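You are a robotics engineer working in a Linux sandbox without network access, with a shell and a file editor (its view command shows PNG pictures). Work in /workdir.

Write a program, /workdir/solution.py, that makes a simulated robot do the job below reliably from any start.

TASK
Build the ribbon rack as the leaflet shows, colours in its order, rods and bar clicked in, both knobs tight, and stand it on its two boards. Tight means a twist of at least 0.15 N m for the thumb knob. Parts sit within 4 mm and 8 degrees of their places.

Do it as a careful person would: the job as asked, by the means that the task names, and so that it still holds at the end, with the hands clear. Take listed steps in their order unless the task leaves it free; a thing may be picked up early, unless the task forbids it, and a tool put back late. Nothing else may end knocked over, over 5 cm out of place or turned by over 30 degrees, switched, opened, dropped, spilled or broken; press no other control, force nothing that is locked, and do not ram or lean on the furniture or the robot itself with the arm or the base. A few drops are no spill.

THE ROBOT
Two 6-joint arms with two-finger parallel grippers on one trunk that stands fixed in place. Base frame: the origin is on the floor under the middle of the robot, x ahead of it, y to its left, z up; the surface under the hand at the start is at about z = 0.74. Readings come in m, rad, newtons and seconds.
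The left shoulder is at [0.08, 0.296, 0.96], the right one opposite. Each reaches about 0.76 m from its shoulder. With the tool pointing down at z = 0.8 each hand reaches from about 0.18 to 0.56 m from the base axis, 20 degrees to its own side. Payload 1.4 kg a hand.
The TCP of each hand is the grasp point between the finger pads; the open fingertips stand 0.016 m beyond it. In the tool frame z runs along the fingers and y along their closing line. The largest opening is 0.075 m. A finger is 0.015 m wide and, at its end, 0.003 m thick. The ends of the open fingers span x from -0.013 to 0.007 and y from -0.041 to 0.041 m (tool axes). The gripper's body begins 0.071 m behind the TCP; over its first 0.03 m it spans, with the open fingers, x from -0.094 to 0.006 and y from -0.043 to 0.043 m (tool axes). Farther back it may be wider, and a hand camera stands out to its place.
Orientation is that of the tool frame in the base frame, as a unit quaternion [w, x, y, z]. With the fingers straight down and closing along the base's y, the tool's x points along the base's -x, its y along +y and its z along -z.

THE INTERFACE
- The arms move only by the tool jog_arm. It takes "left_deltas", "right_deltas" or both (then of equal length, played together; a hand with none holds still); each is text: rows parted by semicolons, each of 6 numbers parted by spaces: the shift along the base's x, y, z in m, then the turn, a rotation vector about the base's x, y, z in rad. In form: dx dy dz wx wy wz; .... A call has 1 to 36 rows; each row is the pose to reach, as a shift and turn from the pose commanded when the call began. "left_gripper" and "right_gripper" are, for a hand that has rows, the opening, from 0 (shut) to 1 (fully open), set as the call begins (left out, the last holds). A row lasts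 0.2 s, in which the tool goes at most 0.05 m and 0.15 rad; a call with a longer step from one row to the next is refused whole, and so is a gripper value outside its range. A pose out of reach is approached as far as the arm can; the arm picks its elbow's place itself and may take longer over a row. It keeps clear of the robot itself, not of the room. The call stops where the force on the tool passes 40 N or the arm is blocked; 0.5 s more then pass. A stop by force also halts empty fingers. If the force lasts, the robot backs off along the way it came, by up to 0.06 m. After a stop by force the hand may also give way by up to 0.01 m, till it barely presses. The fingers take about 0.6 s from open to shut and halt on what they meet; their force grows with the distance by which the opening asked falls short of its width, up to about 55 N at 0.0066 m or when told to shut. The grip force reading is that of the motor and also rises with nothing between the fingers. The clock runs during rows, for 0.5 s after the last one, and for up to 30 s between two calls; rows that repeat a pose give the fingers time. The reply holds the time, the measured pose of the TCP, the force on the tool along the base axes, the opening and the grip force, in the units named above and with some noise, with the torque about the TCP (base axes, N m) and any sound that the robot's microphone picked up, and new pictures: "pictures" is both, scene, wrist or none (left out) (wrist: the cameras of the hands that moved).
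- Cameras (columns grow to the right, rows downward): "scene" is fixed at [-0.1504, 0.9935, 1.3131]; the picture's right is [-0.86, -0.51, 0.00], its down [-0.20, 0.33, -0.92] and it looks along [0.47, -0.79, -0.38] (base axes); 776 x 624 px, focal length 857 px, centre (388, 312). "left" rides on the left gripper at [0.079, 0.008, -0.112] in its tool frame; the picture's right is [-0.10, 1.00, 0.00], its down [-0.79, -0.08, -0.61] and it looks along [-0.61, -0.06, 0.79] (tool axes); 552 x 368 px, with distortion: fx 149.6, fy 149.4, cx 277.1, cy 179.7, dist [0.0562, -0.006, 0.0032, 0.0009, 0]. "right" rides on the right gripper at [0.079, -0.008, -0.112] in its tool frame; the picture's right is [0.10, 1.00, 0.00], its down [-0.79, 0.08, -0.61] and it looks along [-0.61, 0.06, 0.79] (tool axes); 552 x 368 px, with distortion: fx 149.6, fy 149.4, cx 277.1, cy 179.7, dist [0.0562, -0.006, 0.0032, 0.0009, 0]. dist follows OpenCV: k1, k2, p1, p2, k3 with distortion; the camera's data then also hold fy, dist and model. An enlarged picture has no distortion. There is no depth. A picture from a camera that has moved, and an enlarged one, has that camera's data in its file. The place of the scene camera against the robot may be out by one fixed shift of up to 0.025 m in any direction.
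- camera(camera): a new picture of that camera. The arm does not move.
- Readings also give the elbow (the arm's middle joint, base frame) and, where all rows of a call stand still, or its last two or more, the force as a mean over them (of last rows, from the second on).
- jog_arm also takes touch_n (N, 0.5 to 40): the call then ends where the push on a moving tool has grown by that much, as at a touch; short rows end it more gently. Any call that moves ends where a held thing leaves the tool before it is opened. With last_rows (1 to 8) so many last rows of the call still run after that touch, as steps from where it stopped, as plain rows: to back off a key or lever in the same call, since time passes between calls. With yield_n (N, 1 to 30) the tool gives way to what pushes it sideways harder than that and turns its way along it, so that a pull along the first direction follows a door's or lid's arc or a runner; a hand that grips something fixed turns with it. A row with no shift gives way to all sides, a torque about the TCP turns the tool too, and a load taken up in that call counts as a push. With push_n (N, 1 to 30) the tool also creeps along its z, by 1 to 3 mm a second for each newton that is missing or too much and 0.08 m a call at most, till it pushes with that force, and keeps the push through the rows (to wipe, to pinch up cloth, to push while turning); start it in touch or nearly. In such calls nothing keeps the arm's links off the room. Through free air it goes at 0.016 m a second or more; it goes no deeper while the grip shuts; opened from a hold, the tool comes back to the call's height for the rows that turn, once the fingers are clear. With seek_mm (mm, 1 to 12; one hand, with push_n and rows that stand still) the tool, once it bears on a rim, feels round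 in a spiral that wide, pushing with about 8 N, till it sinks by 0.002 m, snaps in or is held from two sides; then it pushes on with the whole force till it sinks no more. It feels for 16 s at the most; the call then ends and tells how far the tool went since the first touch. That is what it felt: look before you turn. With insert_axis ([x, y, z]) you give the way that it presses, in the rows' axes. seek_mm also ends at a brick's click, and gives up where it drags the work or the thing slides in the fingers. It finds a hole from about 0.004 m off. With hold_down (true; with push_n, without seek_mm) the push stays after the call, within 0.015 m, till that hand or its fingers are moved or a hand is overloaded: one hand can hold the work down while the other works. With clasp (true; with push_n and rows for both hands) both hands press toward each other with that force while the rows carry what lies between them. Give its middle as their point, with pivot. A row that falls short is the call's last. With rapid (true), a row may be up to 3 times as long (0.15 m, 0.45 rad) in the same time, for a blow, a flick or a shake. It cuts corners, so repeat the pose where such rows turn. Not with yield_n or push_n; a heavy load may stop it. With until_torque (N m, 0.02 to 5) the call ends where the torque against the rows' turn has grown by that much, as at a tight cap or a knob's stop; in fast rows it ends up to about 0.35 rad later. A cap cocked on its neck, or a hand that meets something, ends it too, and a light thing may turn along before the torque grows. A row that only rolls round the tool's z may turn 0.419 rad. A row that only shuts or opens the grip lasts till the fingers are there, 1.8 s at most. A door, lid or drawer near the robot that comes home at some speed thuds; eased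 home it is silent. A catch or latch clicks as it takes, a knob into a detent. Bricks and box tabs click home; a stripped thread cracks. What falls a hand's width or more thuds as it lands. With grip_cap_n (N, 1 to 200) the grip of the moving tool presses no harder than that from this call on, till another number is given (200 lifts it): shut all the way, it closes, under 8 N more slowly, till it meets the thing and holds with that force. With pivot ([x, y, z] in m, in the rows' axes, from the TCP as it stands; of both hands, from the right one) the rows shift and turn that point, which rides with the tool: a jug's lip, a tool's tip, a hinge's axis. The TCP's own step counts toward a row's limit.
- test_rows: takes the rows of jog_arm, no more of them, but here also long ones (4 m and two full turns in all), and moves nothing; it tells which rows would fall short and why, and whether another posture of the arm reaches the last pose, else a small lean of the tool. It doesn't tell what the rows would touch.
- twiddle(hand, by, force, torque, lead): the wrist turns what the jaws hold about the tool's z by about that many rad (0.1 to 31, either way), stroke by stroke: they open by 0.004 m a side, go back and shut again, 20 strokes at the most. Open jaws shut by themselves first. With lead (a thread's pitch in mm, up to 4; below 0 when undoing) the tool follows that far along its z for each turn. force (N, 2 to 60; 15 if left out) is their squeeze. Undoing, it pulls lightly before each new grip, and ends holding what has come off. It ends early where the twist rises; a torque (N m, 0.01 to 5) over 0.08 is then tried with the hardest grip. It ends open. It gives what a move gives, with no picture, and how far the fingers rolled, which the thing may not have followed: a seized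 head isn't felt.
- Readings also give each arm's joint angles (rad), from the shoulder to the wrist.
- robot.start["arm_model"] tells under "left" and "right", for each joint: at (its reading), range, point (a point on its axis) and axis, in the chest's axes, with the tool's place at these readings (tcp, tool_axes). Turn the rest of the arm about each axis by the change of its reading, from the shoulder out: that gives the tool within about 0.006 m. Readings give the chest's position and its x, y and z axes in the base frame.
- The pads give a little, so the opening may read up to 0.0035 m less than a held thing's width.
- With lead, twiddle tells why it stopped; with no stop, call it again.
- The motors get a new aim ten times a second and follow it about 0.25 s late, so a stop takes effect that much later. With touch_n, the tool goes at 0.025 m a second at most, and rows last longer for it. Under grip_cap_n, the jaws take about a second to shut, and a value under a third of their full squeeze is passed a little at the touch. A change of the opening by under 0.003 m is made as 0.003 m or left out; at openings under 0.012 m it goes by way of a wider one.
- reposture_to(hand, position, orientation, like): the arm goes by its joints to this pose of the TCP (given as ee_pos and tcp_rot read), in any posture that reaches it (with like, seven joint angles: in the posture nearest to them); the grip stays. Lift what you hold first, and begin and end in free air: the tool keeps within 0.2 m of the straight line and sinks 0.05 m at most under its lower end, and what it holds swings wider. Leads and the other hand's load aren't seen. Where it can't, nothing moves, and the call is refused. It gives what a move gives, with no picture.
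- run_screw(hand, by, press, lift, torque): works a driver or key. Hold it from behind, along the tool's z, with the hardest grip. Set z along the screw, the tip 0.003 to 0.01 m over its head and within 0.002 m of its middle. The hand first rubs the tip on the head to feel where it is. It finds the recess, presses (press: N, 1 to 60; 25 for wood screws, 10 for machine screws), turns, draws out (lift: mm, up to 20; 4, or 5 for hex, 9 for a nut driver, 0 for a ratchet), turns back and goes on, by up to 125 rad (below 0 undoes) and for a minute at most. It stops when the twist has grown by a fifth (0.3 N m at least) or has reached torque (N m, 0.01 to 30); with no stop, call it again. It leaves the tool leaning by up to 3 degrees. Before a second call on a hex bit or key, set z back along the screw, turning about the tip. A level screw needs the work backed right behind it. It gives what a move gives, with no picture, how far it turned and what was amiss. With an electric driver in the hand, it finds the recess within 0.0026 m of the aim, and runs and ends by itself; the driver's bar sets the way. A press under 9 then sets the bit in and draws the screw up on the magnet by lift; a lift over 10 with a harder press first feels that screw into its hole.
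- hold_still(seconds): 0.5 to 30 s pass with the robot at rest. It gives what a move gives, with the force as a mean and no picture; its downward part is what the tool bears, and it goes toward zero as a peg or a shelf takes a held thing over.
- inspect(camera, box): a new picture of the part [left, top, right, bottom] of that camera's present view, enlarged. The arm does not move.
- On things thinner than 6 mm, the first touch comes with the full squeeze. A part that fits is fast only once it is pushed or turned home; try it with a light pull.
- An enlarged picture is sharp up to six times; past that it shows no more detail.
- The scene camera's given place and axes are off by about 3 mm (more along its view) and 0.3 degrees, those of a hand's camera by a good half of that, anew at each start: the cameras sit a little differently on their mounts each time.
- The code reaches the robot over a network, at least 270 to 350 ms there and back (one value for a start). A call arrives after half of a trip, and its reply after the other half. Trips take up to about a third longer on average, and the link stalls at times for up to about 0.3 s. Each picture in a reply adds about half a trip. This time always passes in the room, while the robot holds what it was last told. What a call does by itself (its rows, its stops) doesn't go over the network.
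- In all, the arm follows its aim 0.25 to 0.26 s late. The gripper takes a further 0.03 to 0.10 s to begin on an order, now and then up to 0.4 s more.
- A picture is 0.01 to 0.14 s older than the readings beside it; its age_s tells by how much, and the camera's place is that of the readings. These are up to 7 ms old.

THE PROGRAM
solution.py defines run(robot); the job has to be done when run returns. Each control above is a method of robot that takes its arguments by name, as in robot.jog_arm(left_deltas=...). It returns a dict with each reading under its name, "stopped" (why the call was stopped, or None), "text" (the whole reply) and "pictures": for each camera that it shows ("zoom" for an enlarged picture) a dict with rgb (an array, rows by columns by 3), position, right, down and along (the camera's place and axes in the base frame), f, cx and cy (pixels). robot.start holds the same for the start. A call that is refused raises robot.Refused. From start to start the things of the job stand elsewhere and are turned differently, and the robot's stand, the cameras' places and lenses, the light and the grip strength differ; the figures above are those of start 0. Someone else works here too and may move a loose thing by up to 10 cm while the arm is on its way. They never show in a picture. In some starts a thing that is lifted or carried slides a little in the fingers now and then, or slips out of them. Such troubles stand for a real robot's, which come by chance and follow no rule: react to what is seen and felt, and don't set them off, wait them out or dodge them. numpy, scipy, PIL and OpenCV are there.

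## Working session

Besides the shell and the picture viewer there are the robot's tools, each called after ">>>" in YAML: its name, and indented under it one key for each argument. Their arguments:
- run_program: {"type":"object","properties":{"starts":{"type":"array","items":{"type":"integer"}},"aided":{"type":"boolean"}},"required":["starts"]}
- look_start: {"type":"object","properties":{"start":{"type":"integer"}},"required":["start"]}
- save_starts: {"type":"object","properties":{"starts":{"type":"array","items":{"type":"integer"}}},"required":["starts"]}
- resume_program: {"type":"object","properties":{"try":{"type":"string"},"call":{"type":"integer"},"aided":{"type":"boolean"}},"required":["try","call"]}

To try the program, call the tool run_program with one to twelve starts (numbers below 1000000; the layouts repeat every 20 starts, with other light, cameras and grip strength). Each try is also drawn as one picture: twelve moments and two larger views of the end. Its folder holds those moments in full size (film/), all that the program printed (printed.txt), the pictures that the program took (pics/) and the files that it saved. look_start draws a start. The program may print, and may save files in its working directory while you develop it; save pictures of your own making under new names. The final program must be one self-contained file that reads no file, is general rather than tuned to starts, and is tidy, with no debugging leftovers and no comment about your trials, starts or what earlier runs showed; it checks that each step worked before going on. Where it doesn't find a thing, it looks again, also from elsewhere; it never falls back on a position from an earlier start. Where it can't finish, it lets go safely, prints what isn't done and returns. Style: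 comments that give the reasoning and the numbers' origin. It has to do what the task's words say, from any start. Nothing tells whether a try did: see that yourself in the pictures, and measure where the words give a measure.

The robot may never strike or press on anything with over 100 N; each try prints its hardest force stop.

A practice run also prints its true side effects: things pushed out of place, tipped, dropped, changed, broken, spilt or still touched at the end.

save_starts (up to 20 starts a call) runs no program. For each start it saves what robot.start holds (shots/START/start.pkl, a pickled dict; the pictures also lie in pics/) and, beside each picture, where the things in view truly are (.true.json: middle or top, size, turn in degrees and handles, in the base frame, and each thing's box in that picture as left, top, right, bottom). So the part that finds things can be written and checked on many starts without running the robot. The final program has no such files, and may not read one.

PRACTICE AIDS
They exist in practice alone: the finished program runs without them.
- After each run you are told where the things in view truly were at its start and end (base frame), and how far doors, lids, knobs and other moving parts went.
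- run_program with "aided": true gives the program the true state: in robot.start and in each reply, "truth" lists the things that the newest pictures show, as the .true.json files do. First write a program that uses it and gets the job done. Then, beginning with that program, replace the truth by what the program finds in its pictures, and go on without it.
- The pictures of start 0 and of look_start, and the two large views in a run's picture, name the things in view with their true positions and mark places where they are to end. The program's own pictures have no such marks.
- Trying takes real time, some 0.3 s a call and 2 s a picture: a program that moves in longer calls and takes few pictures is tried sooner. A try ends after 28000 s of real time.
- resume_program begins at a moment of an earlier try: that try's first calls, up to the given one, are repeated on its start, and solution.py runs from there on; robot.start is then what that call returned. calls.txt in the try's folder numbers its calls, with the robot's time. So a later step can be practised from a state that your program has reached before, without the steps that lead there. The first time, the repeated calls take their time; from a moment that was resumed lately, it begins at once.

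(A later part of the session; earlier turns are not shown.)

```bash
cd /workdir && cat src/d_vision.py src/e_arm.py
```

```text
# ---------------------------------------------------------------------------------------------------------------------
# Pictures, and matching parts in them.

def soft(value, limit, width):
    """A soft test of value > limit."""
    return np.clip((value - limit) / width + 0.5, 0, 1)


def sample(image, pixels):
    """Values between the pixels; a pixel's middle lies at half coordinates."""
    return map_coordinates(image, [pixels[..., 1] - 0.5, pixels[..., 0] - 0.5], order=1, mode="nearest")


def white_balance(rgb):
    """Gains that make the table grey: it is the bright, nearly colourless area in the picture's upper half."""
    upper = rgb[:len(rgb) // 2].reshape(-1, 3).astype(np.float32)
    bright = upper.max(axis=1)
    table = (bright > np.percentile(bright, 60)) & (upper.min(axis=1) > 0.7 * bright)
    white = np.median(upper[table], axis=0) if table.any() else np.ones(3)
    return (white.mean() / white).astype(np.float32)


class Lens:
    """Maps points in a camera's own axes to pixels and back."""

    def __init__(self, data):
        self.focal = np.array([data["f"], data.get("fy", data["f"])])
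        self.centre = np.array([data["cx"], data["cy"]])
        self.distortion = np.array(data.get("dist", np.zeros(5)), float)
        self.size = np.array(data["rgb"].shape[1::-1])

    def distort(self, flat):
        k1, k2, p1, p2, k3 = self.distortion
        x, y = flat[..., 0], flat[..., 1]
        r2 = x * x + y * y
        bulge = 1 + np.minimum(r2, 5) * (k1 + np.minimum(r2, 5) * (k2 + np.minimum(r2, 5) * k3))
        return np.stack([x * bulge + 2 * p1 * x * y + p2 * (r2 + 2 * x * x),
                         y * bulge + p1 * (r2 + 2 * y * y) + 2 * p2 * x * y], axis=-1)

    def project(self, points):
        return self.distort(points[..., :2] / np.maximum(points[..., 2:], 1e-3)) * self.focal + self.centre

    def rays(self, pixels):
        target = (np.asarray(pixels, float) - self.centre) / self.focal
        flat = target.copy()
        for _ in range(8):
            flat += 0.9 * (target - self.distort(flat))
        return np.concatenate([flat, np.ones(flat.shape[:-1] + (1,))], axis=-1)


class Picture:
    """One picture of a hand's camera. It is valid until that arm moves."""

    def __init__(self, data, camera, gains):
        self.lens, self.camera = Lens(data), camera
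        self.rgb = data["rgb"].astype(np.float32) * gains
        self.hsv = cv2.cvtColor(cv2.GaussianBlur(self.rgb, (0, 0), 0.8) / 255, cv2.COLOR_RGB2HSV)
        self.white = np.percentile(self.hsv[..., 2], 90)
        self.cache = {}

    def project(self, points):
        return self.lens.project(put(inverse(self.camera.pose), points))

    def on_level(self, pixels, height):
        """Where the pixels' rays meet a level plane (far away for rays that do not)."""
        rays = self.lens.rays(pixels) @ self.camera.pose[:3, :3].T
        eye = self.camera.position
        return eye + rays * ((height - eye[2]) / np.minimum(rays[..., 2:], -1e-3))

    def paint(self, name):
        """How well each pixel fits a paint, from 0 to 1."""
        if name not in self.cache:
            hue, saturation, value = np.moveaxis(self.hsv, 2, 0)
            if name == "black":
                self.cache[name] = soft(0.4 * self.white, value, 0.15 * self.white)
            else:
                middle, tolerance, least = PAINTS[name]
                off = np.abs((hue - middle + 180) % 360 - 180)
                self.cache[name] = (soft(tolerance, off, 6) * soft(saturation, least, 0.1)
                                    * soft(value, 0.16 * self.white, 0.05))
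        return self.cache[name]

    def grain(self, blur):
        """Edge strength by direction (xx, xy, yy), capped so that faint edges count nearly as much as bold ones."""
        if blur not in self.cache:
            smooth = cv2.GaussianBlur(self.rgb, (0, 0), 1.2)
            dx, dy = (cv2.Sobel(smooth, -1, a, b, scale=0.125) for a, b in ((1, 0), (0, 1)))
            tensor = np.stack([(dx * dx).sum(2), (dx * dy).sum(2), (dy * dy).sum(2)], axis=2)
            tensor /= tensor[..., :1] + tensor[..., 2:] + 16
            self.cache[blur] = cv2.GaussianBlur(tensor, (0, 0), blur)
        return self.cache[blur]

    def painted(self, points, inside, outside):
        """How well the pixels on both sides of edges fit their paint. Bare metal may look like anything."""
        result = np.ones(inside.shape[:-1])
        for name in set(points["paint"]) - {"metal"}:
            these, fit = points["paint"] == name, self.paint(name)
            border = points["border"][these, None]
            result[these] = sample(fit, inside[these]) * (1 - 0.7 * border * sample(fit, outside[these]))
        return result


class Outline:
    """A part's visible edges in a picture, and how they move with a twist of the part."""

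    SPACING = 4     # pixels between edge points; closer ones would tell nothing new

    def __init__(self, picture, part, others):
        eye, origin = picture.camera.position, part.position
        points = part.edges(eye)
        pixels = picture.project(points["at"])
        keep = np.all((pixels > 4) & (pixels < picture.lens.size - 4), axis=1)
        points, pixels = points[keep], pixels[keep]
        cells = np.c_[np.floor(pixels / self.SPACING), points["border"]]
        keep = np.sort(np.unique(cells, axis=0, return_index=True)[1])
        points = points[keep]
        # A part's own pieces are shrunk and the sight lines ended early, so that an edge does not hide itself.
        short = points["at"] + 2.5 * MM * unit(eye - points["at"])
        hidden = part.hides(eye, short, -0.2 * MM)
        for other in others:
            if other is not part:
                hidden |= other.hides(eye, short, 0.6 * MM)
        points = points[~hidden]
        pixels, step = picture.project(points["at"]), 0.1 * MM
        by_shift = np.stack([picture.project(points["at"] + step * e) - pixels for e in np.eye(3)], axis=2) / step
        by_turn = np.cross((points["at"] - origin)[:, None, :], by_shift)
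        along = unit(np.einsum("nij,nj->ni", by_shift, points["along"]))
        normals = np.c_[along[:, 1], -along[:, 0]]
        normals *= np.sign(np.einsum("ni,nij,nj->n", normals, by_shift, points["out"]))[:, None]
        # Two edges that run side by side a few pixels apart would be mistaken for each other.
        across, lengthwise = (np.abs(axes @ pixels.T - (axes * pixels).sum(axis=1)[:, None])
                              for axes in (normals, along))
        parallel = np.abs(normals @ normals.T) > 0.97
        keep = ~(parallel & (across > 0.8) & (across < 3.5) & (lengthwise < self.SPACING)).any(axis=1)
        self.points, self.pixels, self.normals = points[keep], pixels[keep], normals[keep]
        self.motion = np.concatenate([by_shift, by_turn], axis=2)[keep]
        self.slopes = np.einsum("ni,nij->nj", self.normals, self.motion)
        # Points along a long side all say the same; those on ends, corners and holes are worth more. An edge between
        # two faces of one paint shows only in some light.
        worth = (parallel & (across < 4))[keep].sum(axis=1) ** -0.6 * np.where(self.points["border"], 1, 0.2)
        self.worth = worth / max(worth.sum(), 1e-9)

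    def rate(self, picture, twists, blur):
        """A rough score for each of many twists."""
        few = np.searchsorted(np.cumsum(self.worth), (np.arange(100) + 0.5) / 100)
        normals = self.normals[few, None]
        pixels = self.pixels[few, None] + np.einsum("nij,mj->nmi", self.motion[few], twists)
        column, row = np.moveaxis(np.clip(pixels, 0, picture.lens.size - 1).astype(int), 2, 0)
        tensor = picture.grain(blur)[row, column]
        x, y = normals[..., 0], normals[..., 1]
        across = tensor[..., 0] * x * x + 2 * tensor[..., 1] * x * y + tensor[..., 2] * y * y
        gap = (1.5 + blur / 2) * normals
        return (across * (0.1 + picture.painted(self.points[few], pixels - gap, pixels + gap))).mean(axis=0)

    def roughly(self, picture, spread):
        """The best twist within a covariance, by sampling ever more closely round the best samples."""
        random = np.random.default_rng(0)
        values, vectors = np.linalg.eigh(spread)
        root = vectors * np.sqrt(np.maximum(values, 0))
        reach = np.sqrt(np.mean(np.square(self.slopes @ root).sum(axis=1)))
        best, scale = np.zeros((1, 6)), 1.3
        while True:
            blur = int(np.clip(reach * scale / 4, 1, 6))
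            trials = best[random.integers(len(best), size=500)] + scale * random.normal(size=(500, 6))
            trials = np.r_[best, trials]
            scores = self.rate(picture, trials @ root.T, blur) * np.exp(-np.square(trials).sum(axis=1) / 150)
            best, scale = trials[np.argsort(-scores)[:8]], scale / 2.2
            if reach * scale < 0.7:
                return root @ best[0]

    def measure(self, picture, window):
        """For each point: how far off along its normal the edge really is, and how sure that is."""
        steps = np.arange(-window - 4, window + 4.1, 0.5)
        normals = self.normals[:, None]
        line = self.pixels[:, None] + steps[None, :, None] * normals
        sideways = normals[..., ::-1] * [1, -1]
        profile = np.stack([sum(sample(picture.rgb[..., c], line + k * sideways) for k in (-1, 0, 1)) / 3
                            for c in range(3)], axis=2)
        slope = 2 * np.linalg.norm(gaussian_filter1d(profile, 1.6, axis=1, order=1), axis=2)
        peak = (slope >= np.roll(slope, 1, axis=1)) & (slope > np.roll(slope, -1, axis=1)) & (np.abs(steps) <= window)
        sure = peak * soft(slope, 3, 4) * picture.painted(self.points, line - 2.5 * normals, line + 2.5 * normals)
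        pick = (sure * np.sqrt(slope) * np.exp(-np.square(steps / window))).argmax(axis=1)
        pick = np.clip(pick, 5, len(steps) - 6)
        rows = np.arange(len(pick))
        # The lens blurs light, not the picture's gamma-coded values: the edge is the middle of the step in light.
        light = (profile[rows[:, None], pick[:, None] + np.arange(-5, 6)] / 255) ** 2.2
        rise = np.maximum(np.einsum("nsc,nc->ns", np.diff(light, axis=1), light[:, -1] - light[:, 0]), 0) ** 2
        middle = rise @ (np.arange(10) - 4.5) / np.maximum(rise.sum(axis=1), 1e-20) / 2
        return steps[pick] + middle, sure[rows, pick]


class Match:
    """Fits one part in one picture, starting from the estimate. Nothing is changed until `accept`."""

    EDGE_NOISE = 0.35                           # pixels
    INDEPENDENT = 40                            # neighbouring points share their errors: count at most this many
    FLOOR = doubt(0.12, 0.12, 0.08, 0.08)       # the shapes and the lens are known no better

    def __init__(self, picture, part, others, search=None):
        self.part, self.camera, self.quality, self.count = part, picture.camera, 0.0, 0
        start, sway = part.local, self.sway()
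        self.spread = sway @ part.belief.cov @ sway.T + np.diag(self.FLOOR ** 2)
        self.twist = np.zeros(6)
        spread = self.spread
        if search is not None:
            spread = np.linalg.inv(np.linalg.inv(spread) + np.diag(search ** -2.0))
        base, carrier = part.pose, pose() if part.parent is None else part.parent.pose
        try:
            for window in (None, 5, 3, 2):
                part.local = inverse(carrier) @ nudged(base, self.twist)
                self.outline = Outline(picture, part, others)
                self.count = len(self.outline.points)
                if self.count < 10:
                    self.quality = 0.0
                    return
                if window is None:
                    self.twist = self.outline.roughly(picture, spread)
                else:
                    self.refine(picture, window)
        finally:
            part.local = start
        self.pose = nudged(base, self.twist)

    def refine(self, picture, window):
        offsets, sure = self.outline.measure(picture, window)
        # A seventh unknown takes up how much wider or narrower the blur makes the whole part look.
        slopes = np.c_[self.outline.slopes, np.ones(self.count)]
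        offsets = offsets + slopes[:, :6] @ self.twist
        prior = np.zeros((7, 7))
        prior[:6, :6], prior[6, 6] = np.linalg.inv(self.spread), 0.25 ** -2
        solution = np.r_[self.twist, 0]
        for tolerance in np.geomspace(window, max(0.8, window / 3), 6):
            self.misses = offsets - slopes @ solution
            weights = sure / (1 + np.square(self.misses / tolerance)) ** 2
            weights *= min(1, self.INDEPENDENT / max(weights.sum(), 1e-9)) / self.EDGE_NOISE ** 2
            weight, pull = slopes.T @ (weights[:, None] * slopes), slopes.T @ (weights * offsets)
            solution = np.linalg.solve(weight + prior, pull)
        self.twist = solution[:6]
        share = weight[:6, 6] / (weight[6, 6] + prior[6, 6])
        self.weight, self.pull = weight[:6, :6] - np.outer(share, weight[6, :6]), pull[:6] - share * pull[6]
        self.hits = (sure > 0.25) & (np.abs(self.misses) < 1.2)
        self.quality = self.hits @ self.outline.worth
        self.surprise = np.sqrt(self.twist @ prior[:6, :6] @ self.twist)

    def sway(self):
        return self.part.sway(self.part.position) - self.camera.sway(self.part.position)

    def accept(self):
        # What was measured is the part's pose against the camera, so it moves along as the camera's is corrected.
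        damping = np.linalg.inv(np.eye(6) + self.weight @ np.diag(self.FLOOR ** 2))
        weight, slope = damping @ self.weight, damping @ (self.pull - self.weight @ self.twist)
        from_base = inverse(self.camera.pose)

        def observe():
            change = self.camera.pose @ from_base
            back = np.kron(np.eye(2), change[:3, :3].T)
            return back @ self.sway(), weight, slope + weight @ back @ twist_between(self.part.pose, change @ self.pose)

        self.part.belief.learn(observe)
# ---------------------------------------------------------------------------------------------------------------------
# The arms.

OPENING = 75 * MM


class Block:
    """A convex piece of a hand. It hides things and can bump into them."""

    def __init__(self, corners):
        self.corners = np.asarray(corners, float)
        hull = ConvexHull(self.corners)
        self.planes = np.unique(hull.equations.round(9), axis=0)
        self.skin = (np.random.default_rng(0).dirichlet([0.4] * 3, 24) @ self.corners[hull.simplices]).reshape(-1, 3)

    def edges(self, eye):
        return np.zeros(0, EDGE)

    def distance(self, points):
        """From the nearest of these points; below zero if one is inside. Round corners it comes out a little short."""
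        return (points @ self.planes[:, :3].T + self.planes[:, 3]).max(axis=1).min(initial=1.0)


def taper(*sections):
    """A block through rectangles (z, x from, x to, y from, y to) in mm, in tool axes."""
    return Block([np.array([x, y, z]) * MM for z, x0, x1, y0, y1 in sections for x in (x0, x1) for y in (y0, y1)])


# A finger on the +y or -y side, from its pad outward. Its shape is traced from the hand's own pictures.
FINGERS = {side: [taper((17, -7, 5.5, 0, 3 * side), (-14, -28, 6, 0, 8.5 * side)),
                  taper((-14, -28, 6, 0, 8.5 * side), (-62, -75, 6, 0, 33 * side))] for side in (1, -1)}


def finger_trace(side):
    """The edges of an open fingertip that its camera sees against the table."""
    lines = []
    for start, end, out in (((4.7, 3.3, 12.5), (4.7, 7.2, -10), (0, 1, 0)), ((2.5, 0, 17.7), (-5, 0, 17.7), (0, 0, 1))):
        start, end = np.array([start, end]) * [1, side, 1] * MM
        points = np.linspace(start, end, 24)
        lines.append(edges(points + [0, side * OPENING / 2, 0], unit(end - start), np.multiply(out, [1, side, 1]),
                           "black"))
    return Marking(np.concatenate(lines))


def camera_pose(data):
    return pose(data["position"], squared_up(np.c_[data["right"], data["down"], data["along"]]))


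# The rest of a hand: the palm with the fingers' rails, the wrist with its motor, and the camera.
BODY = [taper((-62, -94, 6, -75, 75), (-101, -94, 6, -75, 75)),
        taper((-101, -80, -6, -37, 37), (-190, -125, -6, -37, 37), (-270, -85, -6, -37, 37)),
        taper((-97, 64, 96, -22, 22), (-132, 64, 100, -22, 22))]
# The plate that the arms stand on overhangs the table's edge.
PLATE = Block([[x, y, z] for x in (-0.3, 0.16) for y in (-0.5, 0.5) for z in (0.80, 0.857)])


class Arm:
    """One arm: what it reads, how those readings err, and its moves. All poses given to it are true poses."""

    JOINTS = [0, 1, 3, 4, 5, 6]         # the third of the seven readings is no real joint
    # The errors: each joint's zero, the shoulder's place, the sag of the four loaded joints, and a rest that changes
    # from move to move.
    ZEROS, SHOULDER, SAG, REST = slice(0, 6), slice(6, 12), slice(12, 16), slice(16, 22)
    DRIFT = doubt(0.8, 0.8, 0.2, 0.2)
    STIFFNESS = np.array([80, 80, 80, 10, 10, 10])      # N m per rad, from the force read against the lag
    PLAY = doubt(0.4, 0.2, 0.06, 0.08)      # the gears' play, at each move

    def __init__(self, robot, belief, side):
        self.robot, self.belief, self.side = robot, belief, side
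        self.sign = 1 if side == "left" else -1     # the right arm is the left one's mirror image
        model, chest = robot.start["arm_model"][side], np.array(robot.start["chest position"])
        self.zero, self.limits, self.points, axes = (np.array(model[key], float)[self.JOINTS]
                                                     for key in ("at", "range", "point", "axis"))
        self.points, self.axes = self.points + chest, unit(axes)
        self.tool = pose(model["tcp"] + chest, squared_up(np.array(model["tool_axes"]).T))
        self.errors = np.zeros(22)
        self.slot = belief.enrol(self, np.r_[[2.2 * DEG] * 6, doubt(5, 5, 0.6, 0.6), [0.6 * DEG] * 4, self.DRIFT])
        self.fingers = [Part(belief, "hand", "finger", FINGERS[sign], "black") for sign in (1, -1)]
        self.body = Part(belief, "hand", "palm", BODY[:2], "black")
        self.tips = Part(belief, "hand", "fingertips", [finger_trace(1), finger_trace(-1)], "black")
        for part in self.fingers + [self.body, self.tips]:
            part.parent = self
        self.angles, self.shots = self.zero, 1
        self.read(robot.start)
        self.command, self.droop = self.reading, np.zeros(6)
        data = robot.start["pictures"][side]
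        self.mount = inverse(self.reading) @ camera_pose(data)
        self.camera = Frame(belief, self, self.mount, doubt(1.5, 3, 0.2, 0.2))
        self.lens, self.gains = Lens(data), white_balance(data["rgb"])

    def read(self, reply):
        w, x, y, z = reply[self.side + "_tcp_rot"]
        self.reading = pose(reply[self.side + "_ee_pos"], Rotation.from_quat([x, y, z, w]).as_matrix())
        self.width = reply[self.side + "_gripper_width"]
        self.force = np.array(reply[self.side + "_wrist_force"])
        self.torque = np.array(reply[self.side + "_torque"])
        angles = np.array(reply[self.side + "_joint angles"])[self.JOINTS]
        # The changing rest is forgotten as the joints move on, over about a quarter of a radian.
        moved = np.linalg.norm(angles - self.angles)
        kept = np.exp(-moved / 0.25)
        rest = slice(self.slot.start + self.REST.start, self.slot.stop)
        self.errors[self.REST] *= kept
        self.belief.cov[rest, :] *= kept
        self.belief.cov[:, rest] *= kept
        self.belief.cov[rest, rest] += np.diag(self.DRIFT ** 2 * (1 - kept ** 2) + self.PLAY ** 2 * min(1, moved / 0.005))
        self.angles = angles
        for finger, sign in zip(self.fingers, (1, -1)):
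            finger.local = pose([0, sign * self.width / 2, 0])
        self.correct(0)

    def correct(self, step):
        self.errors += step
        self.pose, self.by_error = self.truly(self.reading, self.angles)

    def sway(self, point):
        result = np.zeros((6, len(self.belief.cov)))
        result[:, self.slot] = lever(point - self.pose[:3, 3]) @ self.by_error
        return result

    def kinematics(self, angles):
        """The tool's pose at these joint angles, and its twist for each joint."""
        chain, axes, points = pose(), [], []
        for axis, point, spin in zip(self.axes, self.points, turn(self.axes * (angles - self.zero)[:, None])):
            axes.append(chain[:3, :3] @ axis)
            points.append(put(chain, point))
            chain = chain @ pose(point - spin @ point, spin)
        tool = chain @ self.tool
        return tool, np.c_[np.cross(axes, tool[:3, 3] - points), axes].T

    def solve(self, reading):
        """Joint angles for a reading, and by how much the arm is too short for it. The first joint turns the plane in
        which the next three work; the axes of the last two meet in that plane, at the hub."""
        foot, shoulder, elbow, wrist = self.points[:4]
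        hub = self.points[5] + self.axes[5] * np.dot(self.points[4] - self.points[5], self.axes[5])
        upper, fore, last = np.linalg.norm([elbow - shoulder, wrist - elbow, hub - wrist], axis=1)
        kink = self.zero[2] - angle_between(elbow - shoulder, wrist - elbow)
        hub = put(reading @ inverse(self.tool), hub)
        bearing = yaw_of(hub - foot)
        axes = turn(-bearing * UP) @ reading[:3, :3]
        dip = np.pi / 2 + wrapped(np.arctan2(axes[0, 2], axes[2, 2]) - np.pi / 2)
        out = np.linalg.norm((hub - foot)[:2]) - np.linalg.norm((shoulder - foot)[:2]) - last * np.sin(dip)
        rise = hub[2] - shoulder[2] - last * np.cos(dip)
        bend = np.arccos(np.clip((out ** 2 + rise ** 2 - upper ** 2 - fore ** 2) / (2 * upper * fore), -1, 1))
        lean = np.arctan2(out, rise) - np.arctan2(fore * np.sin(bend), upper + fore * np.cos(bend))
        angles = [-self.sign * bearing, lean, bend + kink, dip - lean - bend - kink, np.arccos(-self.sign * axes[1, 2]),
                  self.sign * np.arctan2(-axes[1, 0], axes[1, 1])]
        return np.array(angles), max(0, np.hypot(out, rise) - upper - fore)

    def truly(self, reading, angles):
        """The true pose behind a reading, and its twist for each of the errors."""
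        nominal, jacobian = self.kinematics(angles)
        load = jacobian[2, 1:5] / 0.3       # the lever of the hand's weight on each joint, in units of 0.3 m
        bent, jacobian = self.kinematics(angles + self.errors[self.ZEROS] + np.r_[0, self.errors[self.SAG] * load, 0])
        tool = bent @ inverse(nominal) @ reading
        from_shoulder = lever(tool[:3, 3] - self.points[0])
        tool = nudged(tool, from_shoulder @ self.errors[self.SHOULDER] + self.errors[self.REST])
        return tool, np.c_[jacobian, from_shoulder, jacobian[:, 1:5] * load, np.eye(6)]

    def reading_for(self, target, rounds=3):
        reading = target
        for _ in range(rounds):
            reading = nudged(reading, twist_between(self.truly(reading, self.solve(reading)[0])[0], target))
        return reading

    def leeway(self, target):
        """How far (rad) the joints stay from their limits at this pose; below zero if it is out of reach. A nearly
        straight elbow counts as a limit, as small corrections would need large swings of it."""
        angles, short = self.solve(self.reading_for(target, rounds=1))
        spare = min((angles - self.limits[:, 0]).min(), (self.limits[:, 1] - angles).min(), angles[2] - 0.5)
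        return spare - short / (50 * MM)

    def order(self, control, **arguments):
        reply = getattr(self.robot, control)(**arguments)
        self.read(reply)
        if reply["stopped"] or control == "twiddle":
            self.command, self.droop = self.reading, np.zeros(6)
        return reply

    def jog(self, commands, opening=None, **options):
        """Plays commanded poses, one to a row. The reply's text is that of all the calls this takes."""
        if opening is not None:
            options[self.side + "_gripper"] = float(np.clip(opening / OPENING, 0, 1))
        text = ""
        for first in range(0, len(commands), 36):
            rows = commands[first:first + 36]
            options[self.side + "_deltas"] = ";".join(
                " ".join(f"{value:.5f}" for value in twist_between(self.command, row)) for row in rows)
            self.command = rows[-1]
            reply = self.order("jog_arm", **options)
            text += reply["text"]
            if reply["stopped"]:
                break
        return {**reply, "text": text}

    def wobble(self, rows, sizes):
        """Rows with a to and fro of all joints (sizes in mrad) laid over them. Dry friction holds a joint up to
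        7 mrad off its aim; a wobble that dies away leaves it within about one."""
        shake = self.kinematics(self.solve(rows[-1])[0])[1] @ np.array([0.6, 1, -1, 0.8, 0.8, 0.8]) / 1000
        return [nudged(row, shake * size * (-1) ** count) for count, (row, size) in enumerate(zip(rows, sizes))]

    def command_for(self, target):
        return nudged(self.reading_for(target), self.droop)

    def move(self, *targets, stride=30 * MM, exact=False, **options):
        """Goes through true poses. An exact move is for free air only."""
        rows = [self.command]
        for target in targets:
            # The arm trails its aim, so it would cut a corner where the aim did not wait.
            rows += rows[-1:] * (len(rows) > 1) + steps(rows[-1], self.command_for(target), stride)
        end = rows[-1:]
        if exact:
            rows += end * 2 + self.wobble(end * 8, np.linspace(10, 3, 8))
        reply = self.jog(rows[1:] + end * 3, **options)
        if exact and not reply["stopped"]:
            # Part of what is missing is friction, which will be different next time.
            self.droop += 0.6 * (twist_between(self.reading, self.command) - self.droop)
        return reply

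    def settle(self, target, within, **options):
        """Exact moves until the tool is near enough."""
        for _ in range(4):
            if np.linalg.norm(twist_between(self.pose, target)[:2]) < within and abs(self.pose[2, 3] - target[2, 3]) < 1.5 * MM:
                break
            if self.move(target, exact=True, **options)["stopped"]:
                break

    def creep(self, target, **options):
        """A slow move that wobbles all the way, so that it keeps to its line and finds a chamfer."""
        rows = steps(self.command, self.command_for(target), 2 * MM)
        rows = self.wobble(rows + rows[-1:] * 6, [8] * len(rows) + [8, 7, 6, 5, 4, 3]) + rows[-1:] * 2
        return self.jog(rows, **options)

    def pressing(self, force):
        """The command that pushes with a force on what the tool touches. The joints are springs, so each is aimed as
        far beyond its place as its share of the load needs. Aiming the tool straight into the work would also push
        sideways, by about a third."""
        torques = self.by_error[:3, self.ZEROS].T @ force
        beyond = self.kinematics(self.angles + torques / self.STIFFNESS)[0] @ inverse(self.kinematics(self.angles)[0])
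        return nudged(beyond @ self.reading, self.droop)

    def press(self, newtons, shake=False):
        """Pushes straight down; 0 lets off."""
        rows = steps(self.command, self.pressing(-newtons * UP), 4 * MM)
        end = rows[-1:]
        return self.jog(rows + (self.wobble(end * 10, np.linspace(14, 4, 10)) if shake else []) + end * 3)

    def grip(self, opening, **options):
        return self.jog([self.command], opening, **options)

    def picture(self, points=None, margin=10):
        """A picture enlarged on these points (sharp up to six times), or the whole view."""
        for _ in range(4):
            if points is None:
                data = self.robot.camera(camera=self.side)["pictures"][self.side]
            else:
                data = self.robot.inspect(camera=self.side, box=self.box(points, margin))["pictures"]["zoom"]
            # A picture is a little older than the camera's place that comes with it, so the arm has to be at rest.
            mount = inverse(self.reading) @ camera_pose(data)
            if np.linalg.norm(mount[:3, 3] - self.mount[:3, 3]) < 1.5 * MM:
                break
            self.order("hold_still", seconds=0.7)
        self.shots += 1
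        self.mount = nudged(self.mount, twist_between(self.mount, mount) / self.shots)
        self.reading = camera_pose(data) @ inverse(self.mount)
        self.correct(0)
        return Picture(data, self.camera, self.gains)

    def box(self, points, margin):
        size = self.lens.size
        pixels = np.clip(self.lens.project(put(inverse(self.camera.pose), points)), 0, size)
        low, high = pixels.min(axis=0) - margin, pixels.max(axis=0) + margin
        half = size / 2 * np.clip(((high - low) / size).max(), 1 / 6, 0.9)
        middle = np.clip((low + high) / 2, half, size - half)
        return [int(round(value)) for value in np.r_[middle - half, middle + half]]
```

```bash
cd /workdir && cat src/f_find.py src/g_plan.py src/z_dev.py
```

```text
# ---------------------------------------------------------------------------------------------------------------------
# Finding the parts and keeping track of them.

def overlap(first, second):
    """Share of their joint area that the convex hulls of two sets of pixels have in common."""
    first, second = (cv2.convexHull(points.astype(np.float32)) for points in (first, second))
    common = cv2.intersectConvexConvex(first, second)[0]
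    return common / max(cv2.contourArea(first) + cv2.contourArea(second) - common, 1)


class Bench:
    """The arms and the parts."""

    GOOD = 0.6      # share of a part's visible edges that must be found in a picture

    def __init__(self, robot):
        self.robot, self.belief = robot, Belief()
        belief = self.belief
        self.left, self.right = Arm(robot, belief, "left"), Arm(robot, belief, "right")
        self.arms = [self.left, self.right]
        self.base = Part(belief, "board", "teal board", board_shape("teal", 4.5 * MM), "teal")
        self.lid = Part(belief, "board", "closing board", board_shape("wood", 4 * MM), "wood")
        self.bar = Part(belief, "rod", "guide bar", rod_shape("metal", 5.5 * MM, PIN), "metal")
        self.rods = [Part(belief, "rod", "rod", rod_shape("wood", 6 * MM, STUD), "wood") for _ in range(2)]
        self.rolls = {colour: Part(belief, "roll", colour + " roll", roll_shape(colour), colour)
                      for colour in ROLL_HEIGHTS}
        self.knobs = [Part(belief, "knob", "knob", knob_shape(), "red") for _ in range(2)]
        self.parts = [self.base, self.lid, self.bar, *self.rods, *self.rolls.values(), *self.knobs]
        self.trays = [Part(belief, "tray", "tray", tray_shape(length * MM), "metal") for length in (335, 300)]
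        self.plate = Part(belief, "robot", "plate", [PLATE], "black")
        self.back = 0.5

    def solids(self):
        hands = [part for arm in self.arms for part in arm.fingers + [arm.body]]
        return hands + [self.plate] + [part for part in self.parts if part.found]

    def place_trays(self):
        """Both trays are laid out the same way every time, so the parts on them tell where they are."""
        centres = np.array([roll.position[:2] for roll in self.rolls.values()])
        middle = centres.mean(axis=0)
        along = np.linalg.svd(centres - middle)[2][0]
        self.trays[0].local = pose([*middle, TABLE], turn(yaw_of(along) * UP))
        # The three sockets stand in a row across the rod tray, 112 mm beyond its middle.
        first, second, third = sorted((rod.position for rod in self.rods + [self.bar]), key=lambda at: at[1])
        axes = turn((yaw_of(third - first) - np.pi / 2) * UP)
        self.trays[1].local = pose([*(second - 112 * MM * axes[:, 0])[:2], TABLE], axes)
        # The leaflet's foot is at least 65 mm behind the sockets.
        self.back = max(second[0] + 65 * MM, max(put(part.pose, part.skin)[:, 0].max() for part in self.parts) + 10 * MM)

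    def floor(self, point):
        """Height of the table, or of a tray's floor, at a point."""
        spots = [put(inverse(tray.pose), [*point[:2], TRAY]) for tray in self.trays]
        inside = any((tray.shape[0].planes @ [*spot, 1]).max() < 0 for tray, spot in zip(self.trays, spots))
        return TRAY if inside else TABLE

    def see(self, picture, part, search=None):
        """Learns from the part's look in a picture, if it is about where it is thought to be."""
        match = Match(picture, part, self.solids(), search)
        if match.quality < self.GOOD or match.surprise > 5:
            return False
        match.accept()
        return True

    def look(self, arm, *parts, also=(), margin=10):
        """One picture enlarged on the parts; tells for each whether it was seen."""
        picture = arm.picture(np.concatenate([part.edges(arm.camera.position)["at"] for part in parts]), margin)
        seen = [self.see(picture, part) for part in parts]
        for part in also:
            self.see(picture, part)
        return seen

    def guesses(self, picture, part):
        """Poses of a loose part that would explain a patch of its paint, the likeliest first."""
        if part is self.bar:
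            # Bare metal has no colour to go by, but the tray's three sockets are evenly spaced in a row.
            first, second = (rod.pose for rod in self.rods)
            return [shifted(a, a[:3, 3] - b[:3, 3]) for a, b in ((first, second), (second, first))]
        foot, middle = {self.base: (TABLE, 12 * MM), self.lid: (TRAY, 12 * MM)}.get(part, (TRAY, 14 * MM))
        if part in self.rods:
            foot, middle = TRAY + 2 * MM + TENON, SPAN / 2
        count, labels = cv2.connectedComponents((picture.paint(part.paint) > 0.5).astype(np.uint8))
        rated = []
        for label in np.flatnonzero(np.bincount(labels.ravel()) >= 15)[1:]:
            pixels = np.argwhere(labels == label)[:, ::-1] + 0.5
            flat = picture.on_level(pixels, foot + middle)[:, :2]
            centre, size, angle = cv2.minAreaRect(flat.astype(np.float32))
            if part in self.rods:
                centre = picture.on_level(pixels.mean(axis=0), foot + middle)[:2]
            taken = any(other.found and other.paint == part.paint and other is not part
                        and np.linalg.norm(other.position[:2] - centre) < 20 * MM for other in self.parts)
            if taken or not (0.12 < centre[0] < 0.68 and -0.7 < centre[1] < 0.47):
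                continue
            yaw = angle * DEG + (np.pi / 2 if size[0] > size[1] else 0)
            for flip in (0, np.pi) if part in (self.base, self.lid) else (0,):
                part.local = pose([*centre, foot], turn((yaw + flip) * UP))
                points = part.edges(picture.camera.position)
                drawn = picture.project(points["at"][points["paint"] == part.paint])
                rated.append((overlap(pixels, drawn), part.local))
        return [guess for share, guess in sorted(rated, key=lambda pair: -pair[0])[:4] if share > 0.25]

    def spot(self, arm, overview, part):
        """Looks for a loose part anywhere in an overview, and checks each guess in an enlarged picture."""
        sigma = doubt(40, 2.5 if part in self.knobs else 0.5, 1 if part in self.rods + [self.bar] else 0.2, 30)
        part.found, part.sunk = False, part.kind == "rod"
        part.assume(None, pose(), sigma)
        guesses = self.guesses(overview, part)
        while guesses:
            # Guesses in one place differ only in their turn, and are judged in one picture.
            near = [np.linalg.norm(guess[:3, 3] - guesses[0][:3, 3]) < 5 * MM for guess in guesses]
            part.local = guesses[0]
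            picture, matches = arm.picture(part.edges(arm.camera.position)["at"], margin=14), []
            for guess in (guess for guess, here in zip(guesses, near) if here):
                part.local = guess
                matches.append((Match(picture, part, self.solids(), doubt(7, 7, 5, 5)), guess))
            match, part.local = max(matches, key=lambda pair: pair[0].quality)
            if match.quality >= self.GOOD:
                match.accept()
                part.found = True
                return True
            guesses = [guess for guess, here in zip(guesses, near) if not here]
        return False
# ---------------------------------------------------------------------------------------------------------------------
# Choosing grips and ways that the arm can reach and that touch nothing.

class Space:
    """What one arm has to keep clear of, as things now stand. The other hand can make room, so it counts only for a
    move that is about to be made."""

    FINGER_GAP, LOAD_GAP, BODY_GAP = 1.5 * MM, 3 * MM, 10 * MM

    def __init__(self, bench, arm, without=(), moving=False):
        self.arm, self.back = arm, bench.back
        things = [thing for thing in bench.solids() + bench.trays
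                  if not thing.rides_on(arm) and thing not in without and (moving or thing.kind != "hand")]
        self.cloud = np.concatenate([put(thing.pose, thing.skin) for thing in things])
        self.known = {}

    def gap(self, block, frame):
        """How far a block is from everything else. The leaflet leans back by about 0.3."""
        corners = put(frame, block.corners)
        near = np.all((self.cloud > corners.min(axis=0) - 30 * MM) & (self.cloud < corners.max(axis=0) + 30 * MM), axis=1)
        return min(block.distance(put(inverse(frame), self.cloud[near])), PLATE.distance(put(frame, block.skin)),
                   corners[:, 2].min() - TABLE, (self.back + 0.3 * (corners[:, 2] - TABLE) - corners[:, 0]).min())

    def room(self, hand, opening):
        """Clearance to spare for the fingers and for the rest of the hand."""
        fingers = min(self.gap(block, hand @ pose([0, side * opening / 2, 0]))
                      for side, blocks in FINGERS.items() for block in blocks)
        return fingers - self.FINGER_GAP, min(self.gap(block, hand) for block in BODY) - self.BODY_GAP

    def ease(self, hand, opening, rise):
        """How comfortably the hand comes down by `rise` to this pose: up to 3, or minus infinity if it cannot."""
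        key = (opening, rise, *np.round(hand[:3].ravel(), 3))
            self.known[key] = -np.inf
            ends = [hand, shifted(hand, rise * UP)]
            leeway = min(self.arm.leeway(end) for end in ends)
            if leeway > 0.1:
                fingers, body = np.min([self.room(end, opening) for end in ends], axis=0)
                eye, tip = put(hand, self.arm.mount[:3, 3]), put(hand, [[0, 0, 15 * MM]])
                if min(fingers, body) > 0 and not screens(PLATE.planes - [0, 0, 0, 5 * MM], eye, tip)[0]:
                    self.known[key] = np.minimum([leeway / 0.5, fingers / (5 * MM), body / (12 * MM)], 1).sum()
                    self.known[key] -= 0.15 * abs(self.arm.solve(hand)[0][5])

    def way(self, goal, opening, load):
        """Corners of a way up, over and down, no higher than need be."""
        def spare(hand):
            gaps = self.room(hand, opening)
            return min(gaps if load is None else (*gaps, self.gap(load, hand) - self.LOAD_GAP))

        def corner(hand, height, pull):
            # High up the arm reaches less far, so the corners may have to be drawn in.
            inward = unit((self.arm.points[0] - hand[:3, 3]) * [1, 1, 0])
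            return shifted(hand, pull * inward + max(height - hand[2, 3], 0) * UP)

        def clear(hand):
            # Moving fast, the arm strays by some millimetres; near the ends it may be as close as they are.
            need = min(8 * MM, *(gap + 0.1 * np.linalg.norm(hand[:3, 3] - at) - 1 * MM for at, gap in ends))
            return self.arm.leeway(hand) > least and spare(hand) > need

        start = self.arm.pose
        ends = [(hand[:3, 3], spare(hand)) for hand in (start, goal)]
        # The shortest turn of the hand may lead through the last joint's stop; the mean of the joints does not.
        halfway = self.arm.kinematics((self.arm.angles + self.arm.solve(goal)[0]) / 2)[0][:3, :3]
        least = min(0.05, self.arm.leeway(start) - 0.02)
        for height in np.arange(min(start[2, 3], goal[2, 3]), 1.1, 20 * MM):
            for pulls in ((0, 0), (0.05, 0), (0, 0.05), (0.05, 0.05), (-0.05, 0), (0, -0.05)):
                first, last = corner(start, height, pulls[0]), corner(goal, height, pulls[1])
                middle = pose((first[:3, 3] + last[:3, 3]) / 2, halfway)
                legs = [(first, middle), (middle, last), (start, first), (last, goal)]
                if all(clear(hand) for leg in legs for hand in steps(*leg, 12 * MM)):
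                    return first, middle, last, goal
        raise Mishap("there is no clear way for the arm")


def spun(frame):
    """The poses of a round part that differ only in how it is turned about its axis."""
    return [frame @ pose(axes=turn(angle * DEG * UP)) for angle in range(0, 360, 15)]


def pinch(point, yaw, pitch):
    """A hand's pose with the middle of its pads' last 18 mm at a point."""
    axes = tool_axes(yaw, pitch * DEG)
    return pose(point - axes @ [-2 * MM, 0, 8 * MM], axes)


def grips(part):
    """Ways to take a part from above, in its own axes: the hand's pose and a mark against it. The fingertips stay 3 to
    4 mm above what the part lies on. A leaning hand reaches farther, an upright one nearer."""
    if part.kind == "board":
        return [(pinch([0, along * MM, 12.5 * MM], yaw, pitch), abs(along) / 60 + abs(pitch - 10) / 60)
                for along in (0, -20, 20, -40, 40) for yaw in (np.pi / 2, -np.pi / 2) for pitch in (-10, 0, 10, 20, 30, 38)]
    height, pitches, best = {"rod": (60 * MM, (12, 22, 32), 22), "roll": (13 * MM, (-18, -8, 0, 8, 18, 28), 12),
                             "knob": (12.5 * MM, (-15, 0, 12, 24), 0)}[part.kind]
    return [(frame @ pinch(height * UP, 0, pitch), abs(pitch - best) / 40) for frame in spun(pose()) for pitch in pitches]


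def girth(part):
    """A part's width between the fingers, and the opening to come and go with."""
    width = {"board": BOARD_WIDTH, "rod": 11.5 * MM, "roll": 2 * ROLL_RADIUS, "knob": 2 * KNOB_RADIUS}[part.kind]
    return width, min(OPENING, width + 16 * MM)


class Goal:
    """Where a part is to go: poses on a frame (None: the table) that would all do, and the height to come down from."""

    def __init__(self, onto, seats, rise, upright=False):
        self.onto, self.seats, self.rise, self.upright = onto, seats, rise, upright

    def world(self, seat):
        return seat if self.onto is None else self.onto.pose @ seat

    def best(self, space, part, hold):
        """The ease of the best seat for a part that lies in the hand as `hold`, and that seat."""
        rated = [(-np.inf, None)]
        for seat in self.seats:
            hand = self.world(seat) @ inverse(hold)
            if not self.upright or angle_between(hand[:3, 2], -UP) < 3 * DEG:
                rated.append((space.ease(hand, girth(part)[1], self.rise), seat))
        return max(rated, key=lambda pair: pair[0])
# ===================== development harness (not part of the final program) =====================
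import sys as _sys, types as _types, pickle as _pickle, time as _time, os as _os, traceback as _tb
np.set_printoptions(precision=2, suppress=True, linewidth=220)
_mod = _types.ModuleType('sol'); _sys.modules['sol'] = _mod
for _k, _v in list(globals().items()):
    if isinstance(_v, type) and _v.__module__ == Belief.__module__ and _k != 'Belief':
        _v.__module__ = 'sol'; setattr(_mod, _k, _v)
Belief.__module__ = 'sol'; _mod.Belief = Belief
DEV = _types.SimpleNamespace(n=0, log=[], truth=None, pic=None, out='.', trace=[], job=None, overlay=None, time=0, save=True)

def dbg(*a):
    DEV.trace.append('[%d] ' % DEV.n + ' '.join(str(x) for x in a))

def _pack(reply):
    r = dict(reply); r['pictures'] = {}
    for k, p in (reply.get('pictures') or {}).items():
        p = dict(p); p['rgb'] = cv2.imencode('.png', np.ascontiguousarray(p['rgb']))[1].tobytes(); r['pictures'][k] = p
    return r

def _unpack(reply):
    r = dict(reply); r['pictures'] = {}
    for k, p in reply['pictures'].items():
        p = dict(p); p['rgb'] = cv2.imdecode(np.frombuffer(p['rgb'], np.uint8), 1); r['pictures'][k] = p
    return r

_KNOWN = ('time', 'left_', 'right_', 'chest', 'left joints', 'right joints', 'truth')
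def _extra(text):
    return ' | '.join(l for l in text.split('\n') if l.strip() and not l.startswith(_KNOWN))[:420]

class _Robot:
    def __init__(s, robot):
        s._r = robot; s.start = robot.start; s.Refused = robot.Refused
        DEV.log.append(('start', None, _pack(robot.start))); DEV.truth = robot.start.get('truth')
    def __reduce__(s): return (str, ('robot',))
    def __getattr__(s, name):
        def call(**kw):
            try:
                reply = getattr(s._r, name)(**kw)
            except s.Refused as e:
                DEV.n += 1; DEV.log.append((name, kw, str(e))); dbg(name, 'REFUSED', e); raise
            DEV.n += 1; DEV.log.append((name, kw, _pack(reply)))
            if reply.get('truth'): DEV.truth = reply['truth']
            if reply.get('pictures'): _flush(); DEV.pic = DEV.n
            if 'left_ee_pos' in reply:
                DEV.time = reply['time']
                h = kw.get('hand') or ('left' if 'left_deltas' in kw else 'right')
                o = {k: (round(v, 3) if isinstance(v, float) else np.round(v, 2).tolist() if isinstance(v, list) else v) for k, v in kw.items() if not k.endswith('deltas') and k != 'hand'}
                d = kw.get(h + '_deltas', '0 0 0 0 0 0').split(';'); last = np.array(d[-1].split(), float)
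                dbg('  ~', name[:4], h[0], '%dr' % len(d), (last[:3] * 1e3).round(1), '%.1f°' % np.degrees(np.linalg.norm(last[3:])), o or '', '->', (np.array(reply[h + '_ee_pos']) * 1e3).round(1),
                    'F', np.array(reply[h + '_wrist_force']).round(0), *(('T', np.array(reply[h + '_torque'])) if name == 'twiddle' or abs(np.array(reply[h + '_torque'])).max() > .12 else ()), 'w %.1f' % (reply[h + '_gripper_width'] * 1e3), 't%.0f' % reply['time'], reply['stopped'] or '', _extra(reply['text']))
            return reply
        return call

def _flush():
    if DEV.overlay is not None and DEV.save:
        cv2.imwrite('%s/v%03d.jpg' % (DEV.out, DEV.pic or 0), DEV.overlay[..., ::-1], [cv2.IMWRITE_JPEG_QUALITY, 88])
    DEV.overlay = None

_match_init, _match_accept = Match.__init__, Match.accept
def _init(s, picture, part, others, *a, **k):
    _match_init(s, picture, part, others, *a, **k); s._pic = picture
    if DEV.overlay is None: DEV.overlay = np.clip(picture.rgb, 0, 255).astype(np.uint8).copy()
    if s.count >= 10:
        for p, h in zip(s.outline.pixels, s.hits):
            cv2.circle(DEV.overlay, tuple(((p - .5) * 16).astype(int).tolist()), 10, (0, 255, 0) if h else (255, 0, 255), -1, cv2.LINE_AA, 4)
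        dbg('    match', part.name, 'q %.2f n %d s %.1f' % (s.quality, s.count, s.surprise), 'mm', (s.twist[:3] * 1e3).round(1), 'deg', np.degrees(s.twist[3:]).round(1), 'f %.0f' % picture.lens.focal[0])
    else: dbg('    match', part.name, 'unseen', s.count)
def _accept(s):
    _match_accept(s); dbg('      took', s.part.name, _where(s.part))
    for hook in getattr(DEV, 'hooks', []): hook(s)
Match.__init__, Match.accept = _init, _accept

def _where(f):
    p = f.pose
    return '%s yaw %.1f tilt %.1f' % ((p[:3, 3] * 1e3).round(1), np.degrees(yaw_of(p[:3, 0])), np.degrees(angle_between(p[:3, 2], UP)))

def _where_hand(p):
    return '%s yaw %.0f pitch %.0f' % ((p[:3, 3] * 1e3).round(0), np.degrees(yaw_of(np.cross(p[:3, 1], UP))), np.degrees(np.arctan2(p[:3, 2] @ unit(np.cross(p[:3, 1], UP)), -p[2, 2])))

def checkpoint(job, label):
    dbg('=====', label, 't %.0f cpu %.0f' % (DEV.time, _time.process_time()))
    if DEV.save: _pickle.dump((job, label, DEV.n), open('%s/ck%03d_%s.pkl' % (DEV.out, DEV.n, label), 'wb'))

def restore(path, robot):
    job, label, DEV.n = _pickle.load(open(path, 'rb'))
    job.robot = robot
    for arm in (job.left, job.right): arm.robot = robot
    return job, label

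_run = run
def run(robot):
    try:
        _run(_Robot(robot))
    except Exception:
        print(_tb.format_exc()[-1500:]); dbg(_tb.format_exc())
    finally:
        _flush()
        open(DEV.out + '/trace.txt', 'w').write('\n'.join(DEV.trace) + '\n')
        if DEV.save and not getattr(DEV, 'offline', False): _pickle.dump(DEV.log, open('log.pkl', 'wb'))
        print('calls', DEV.n, 'pics', sum(1 for l in DEV.log if isinstance(l[2], dict) and l[2]['pictures']), 'cpu %.0f' % _time.process_time())
```

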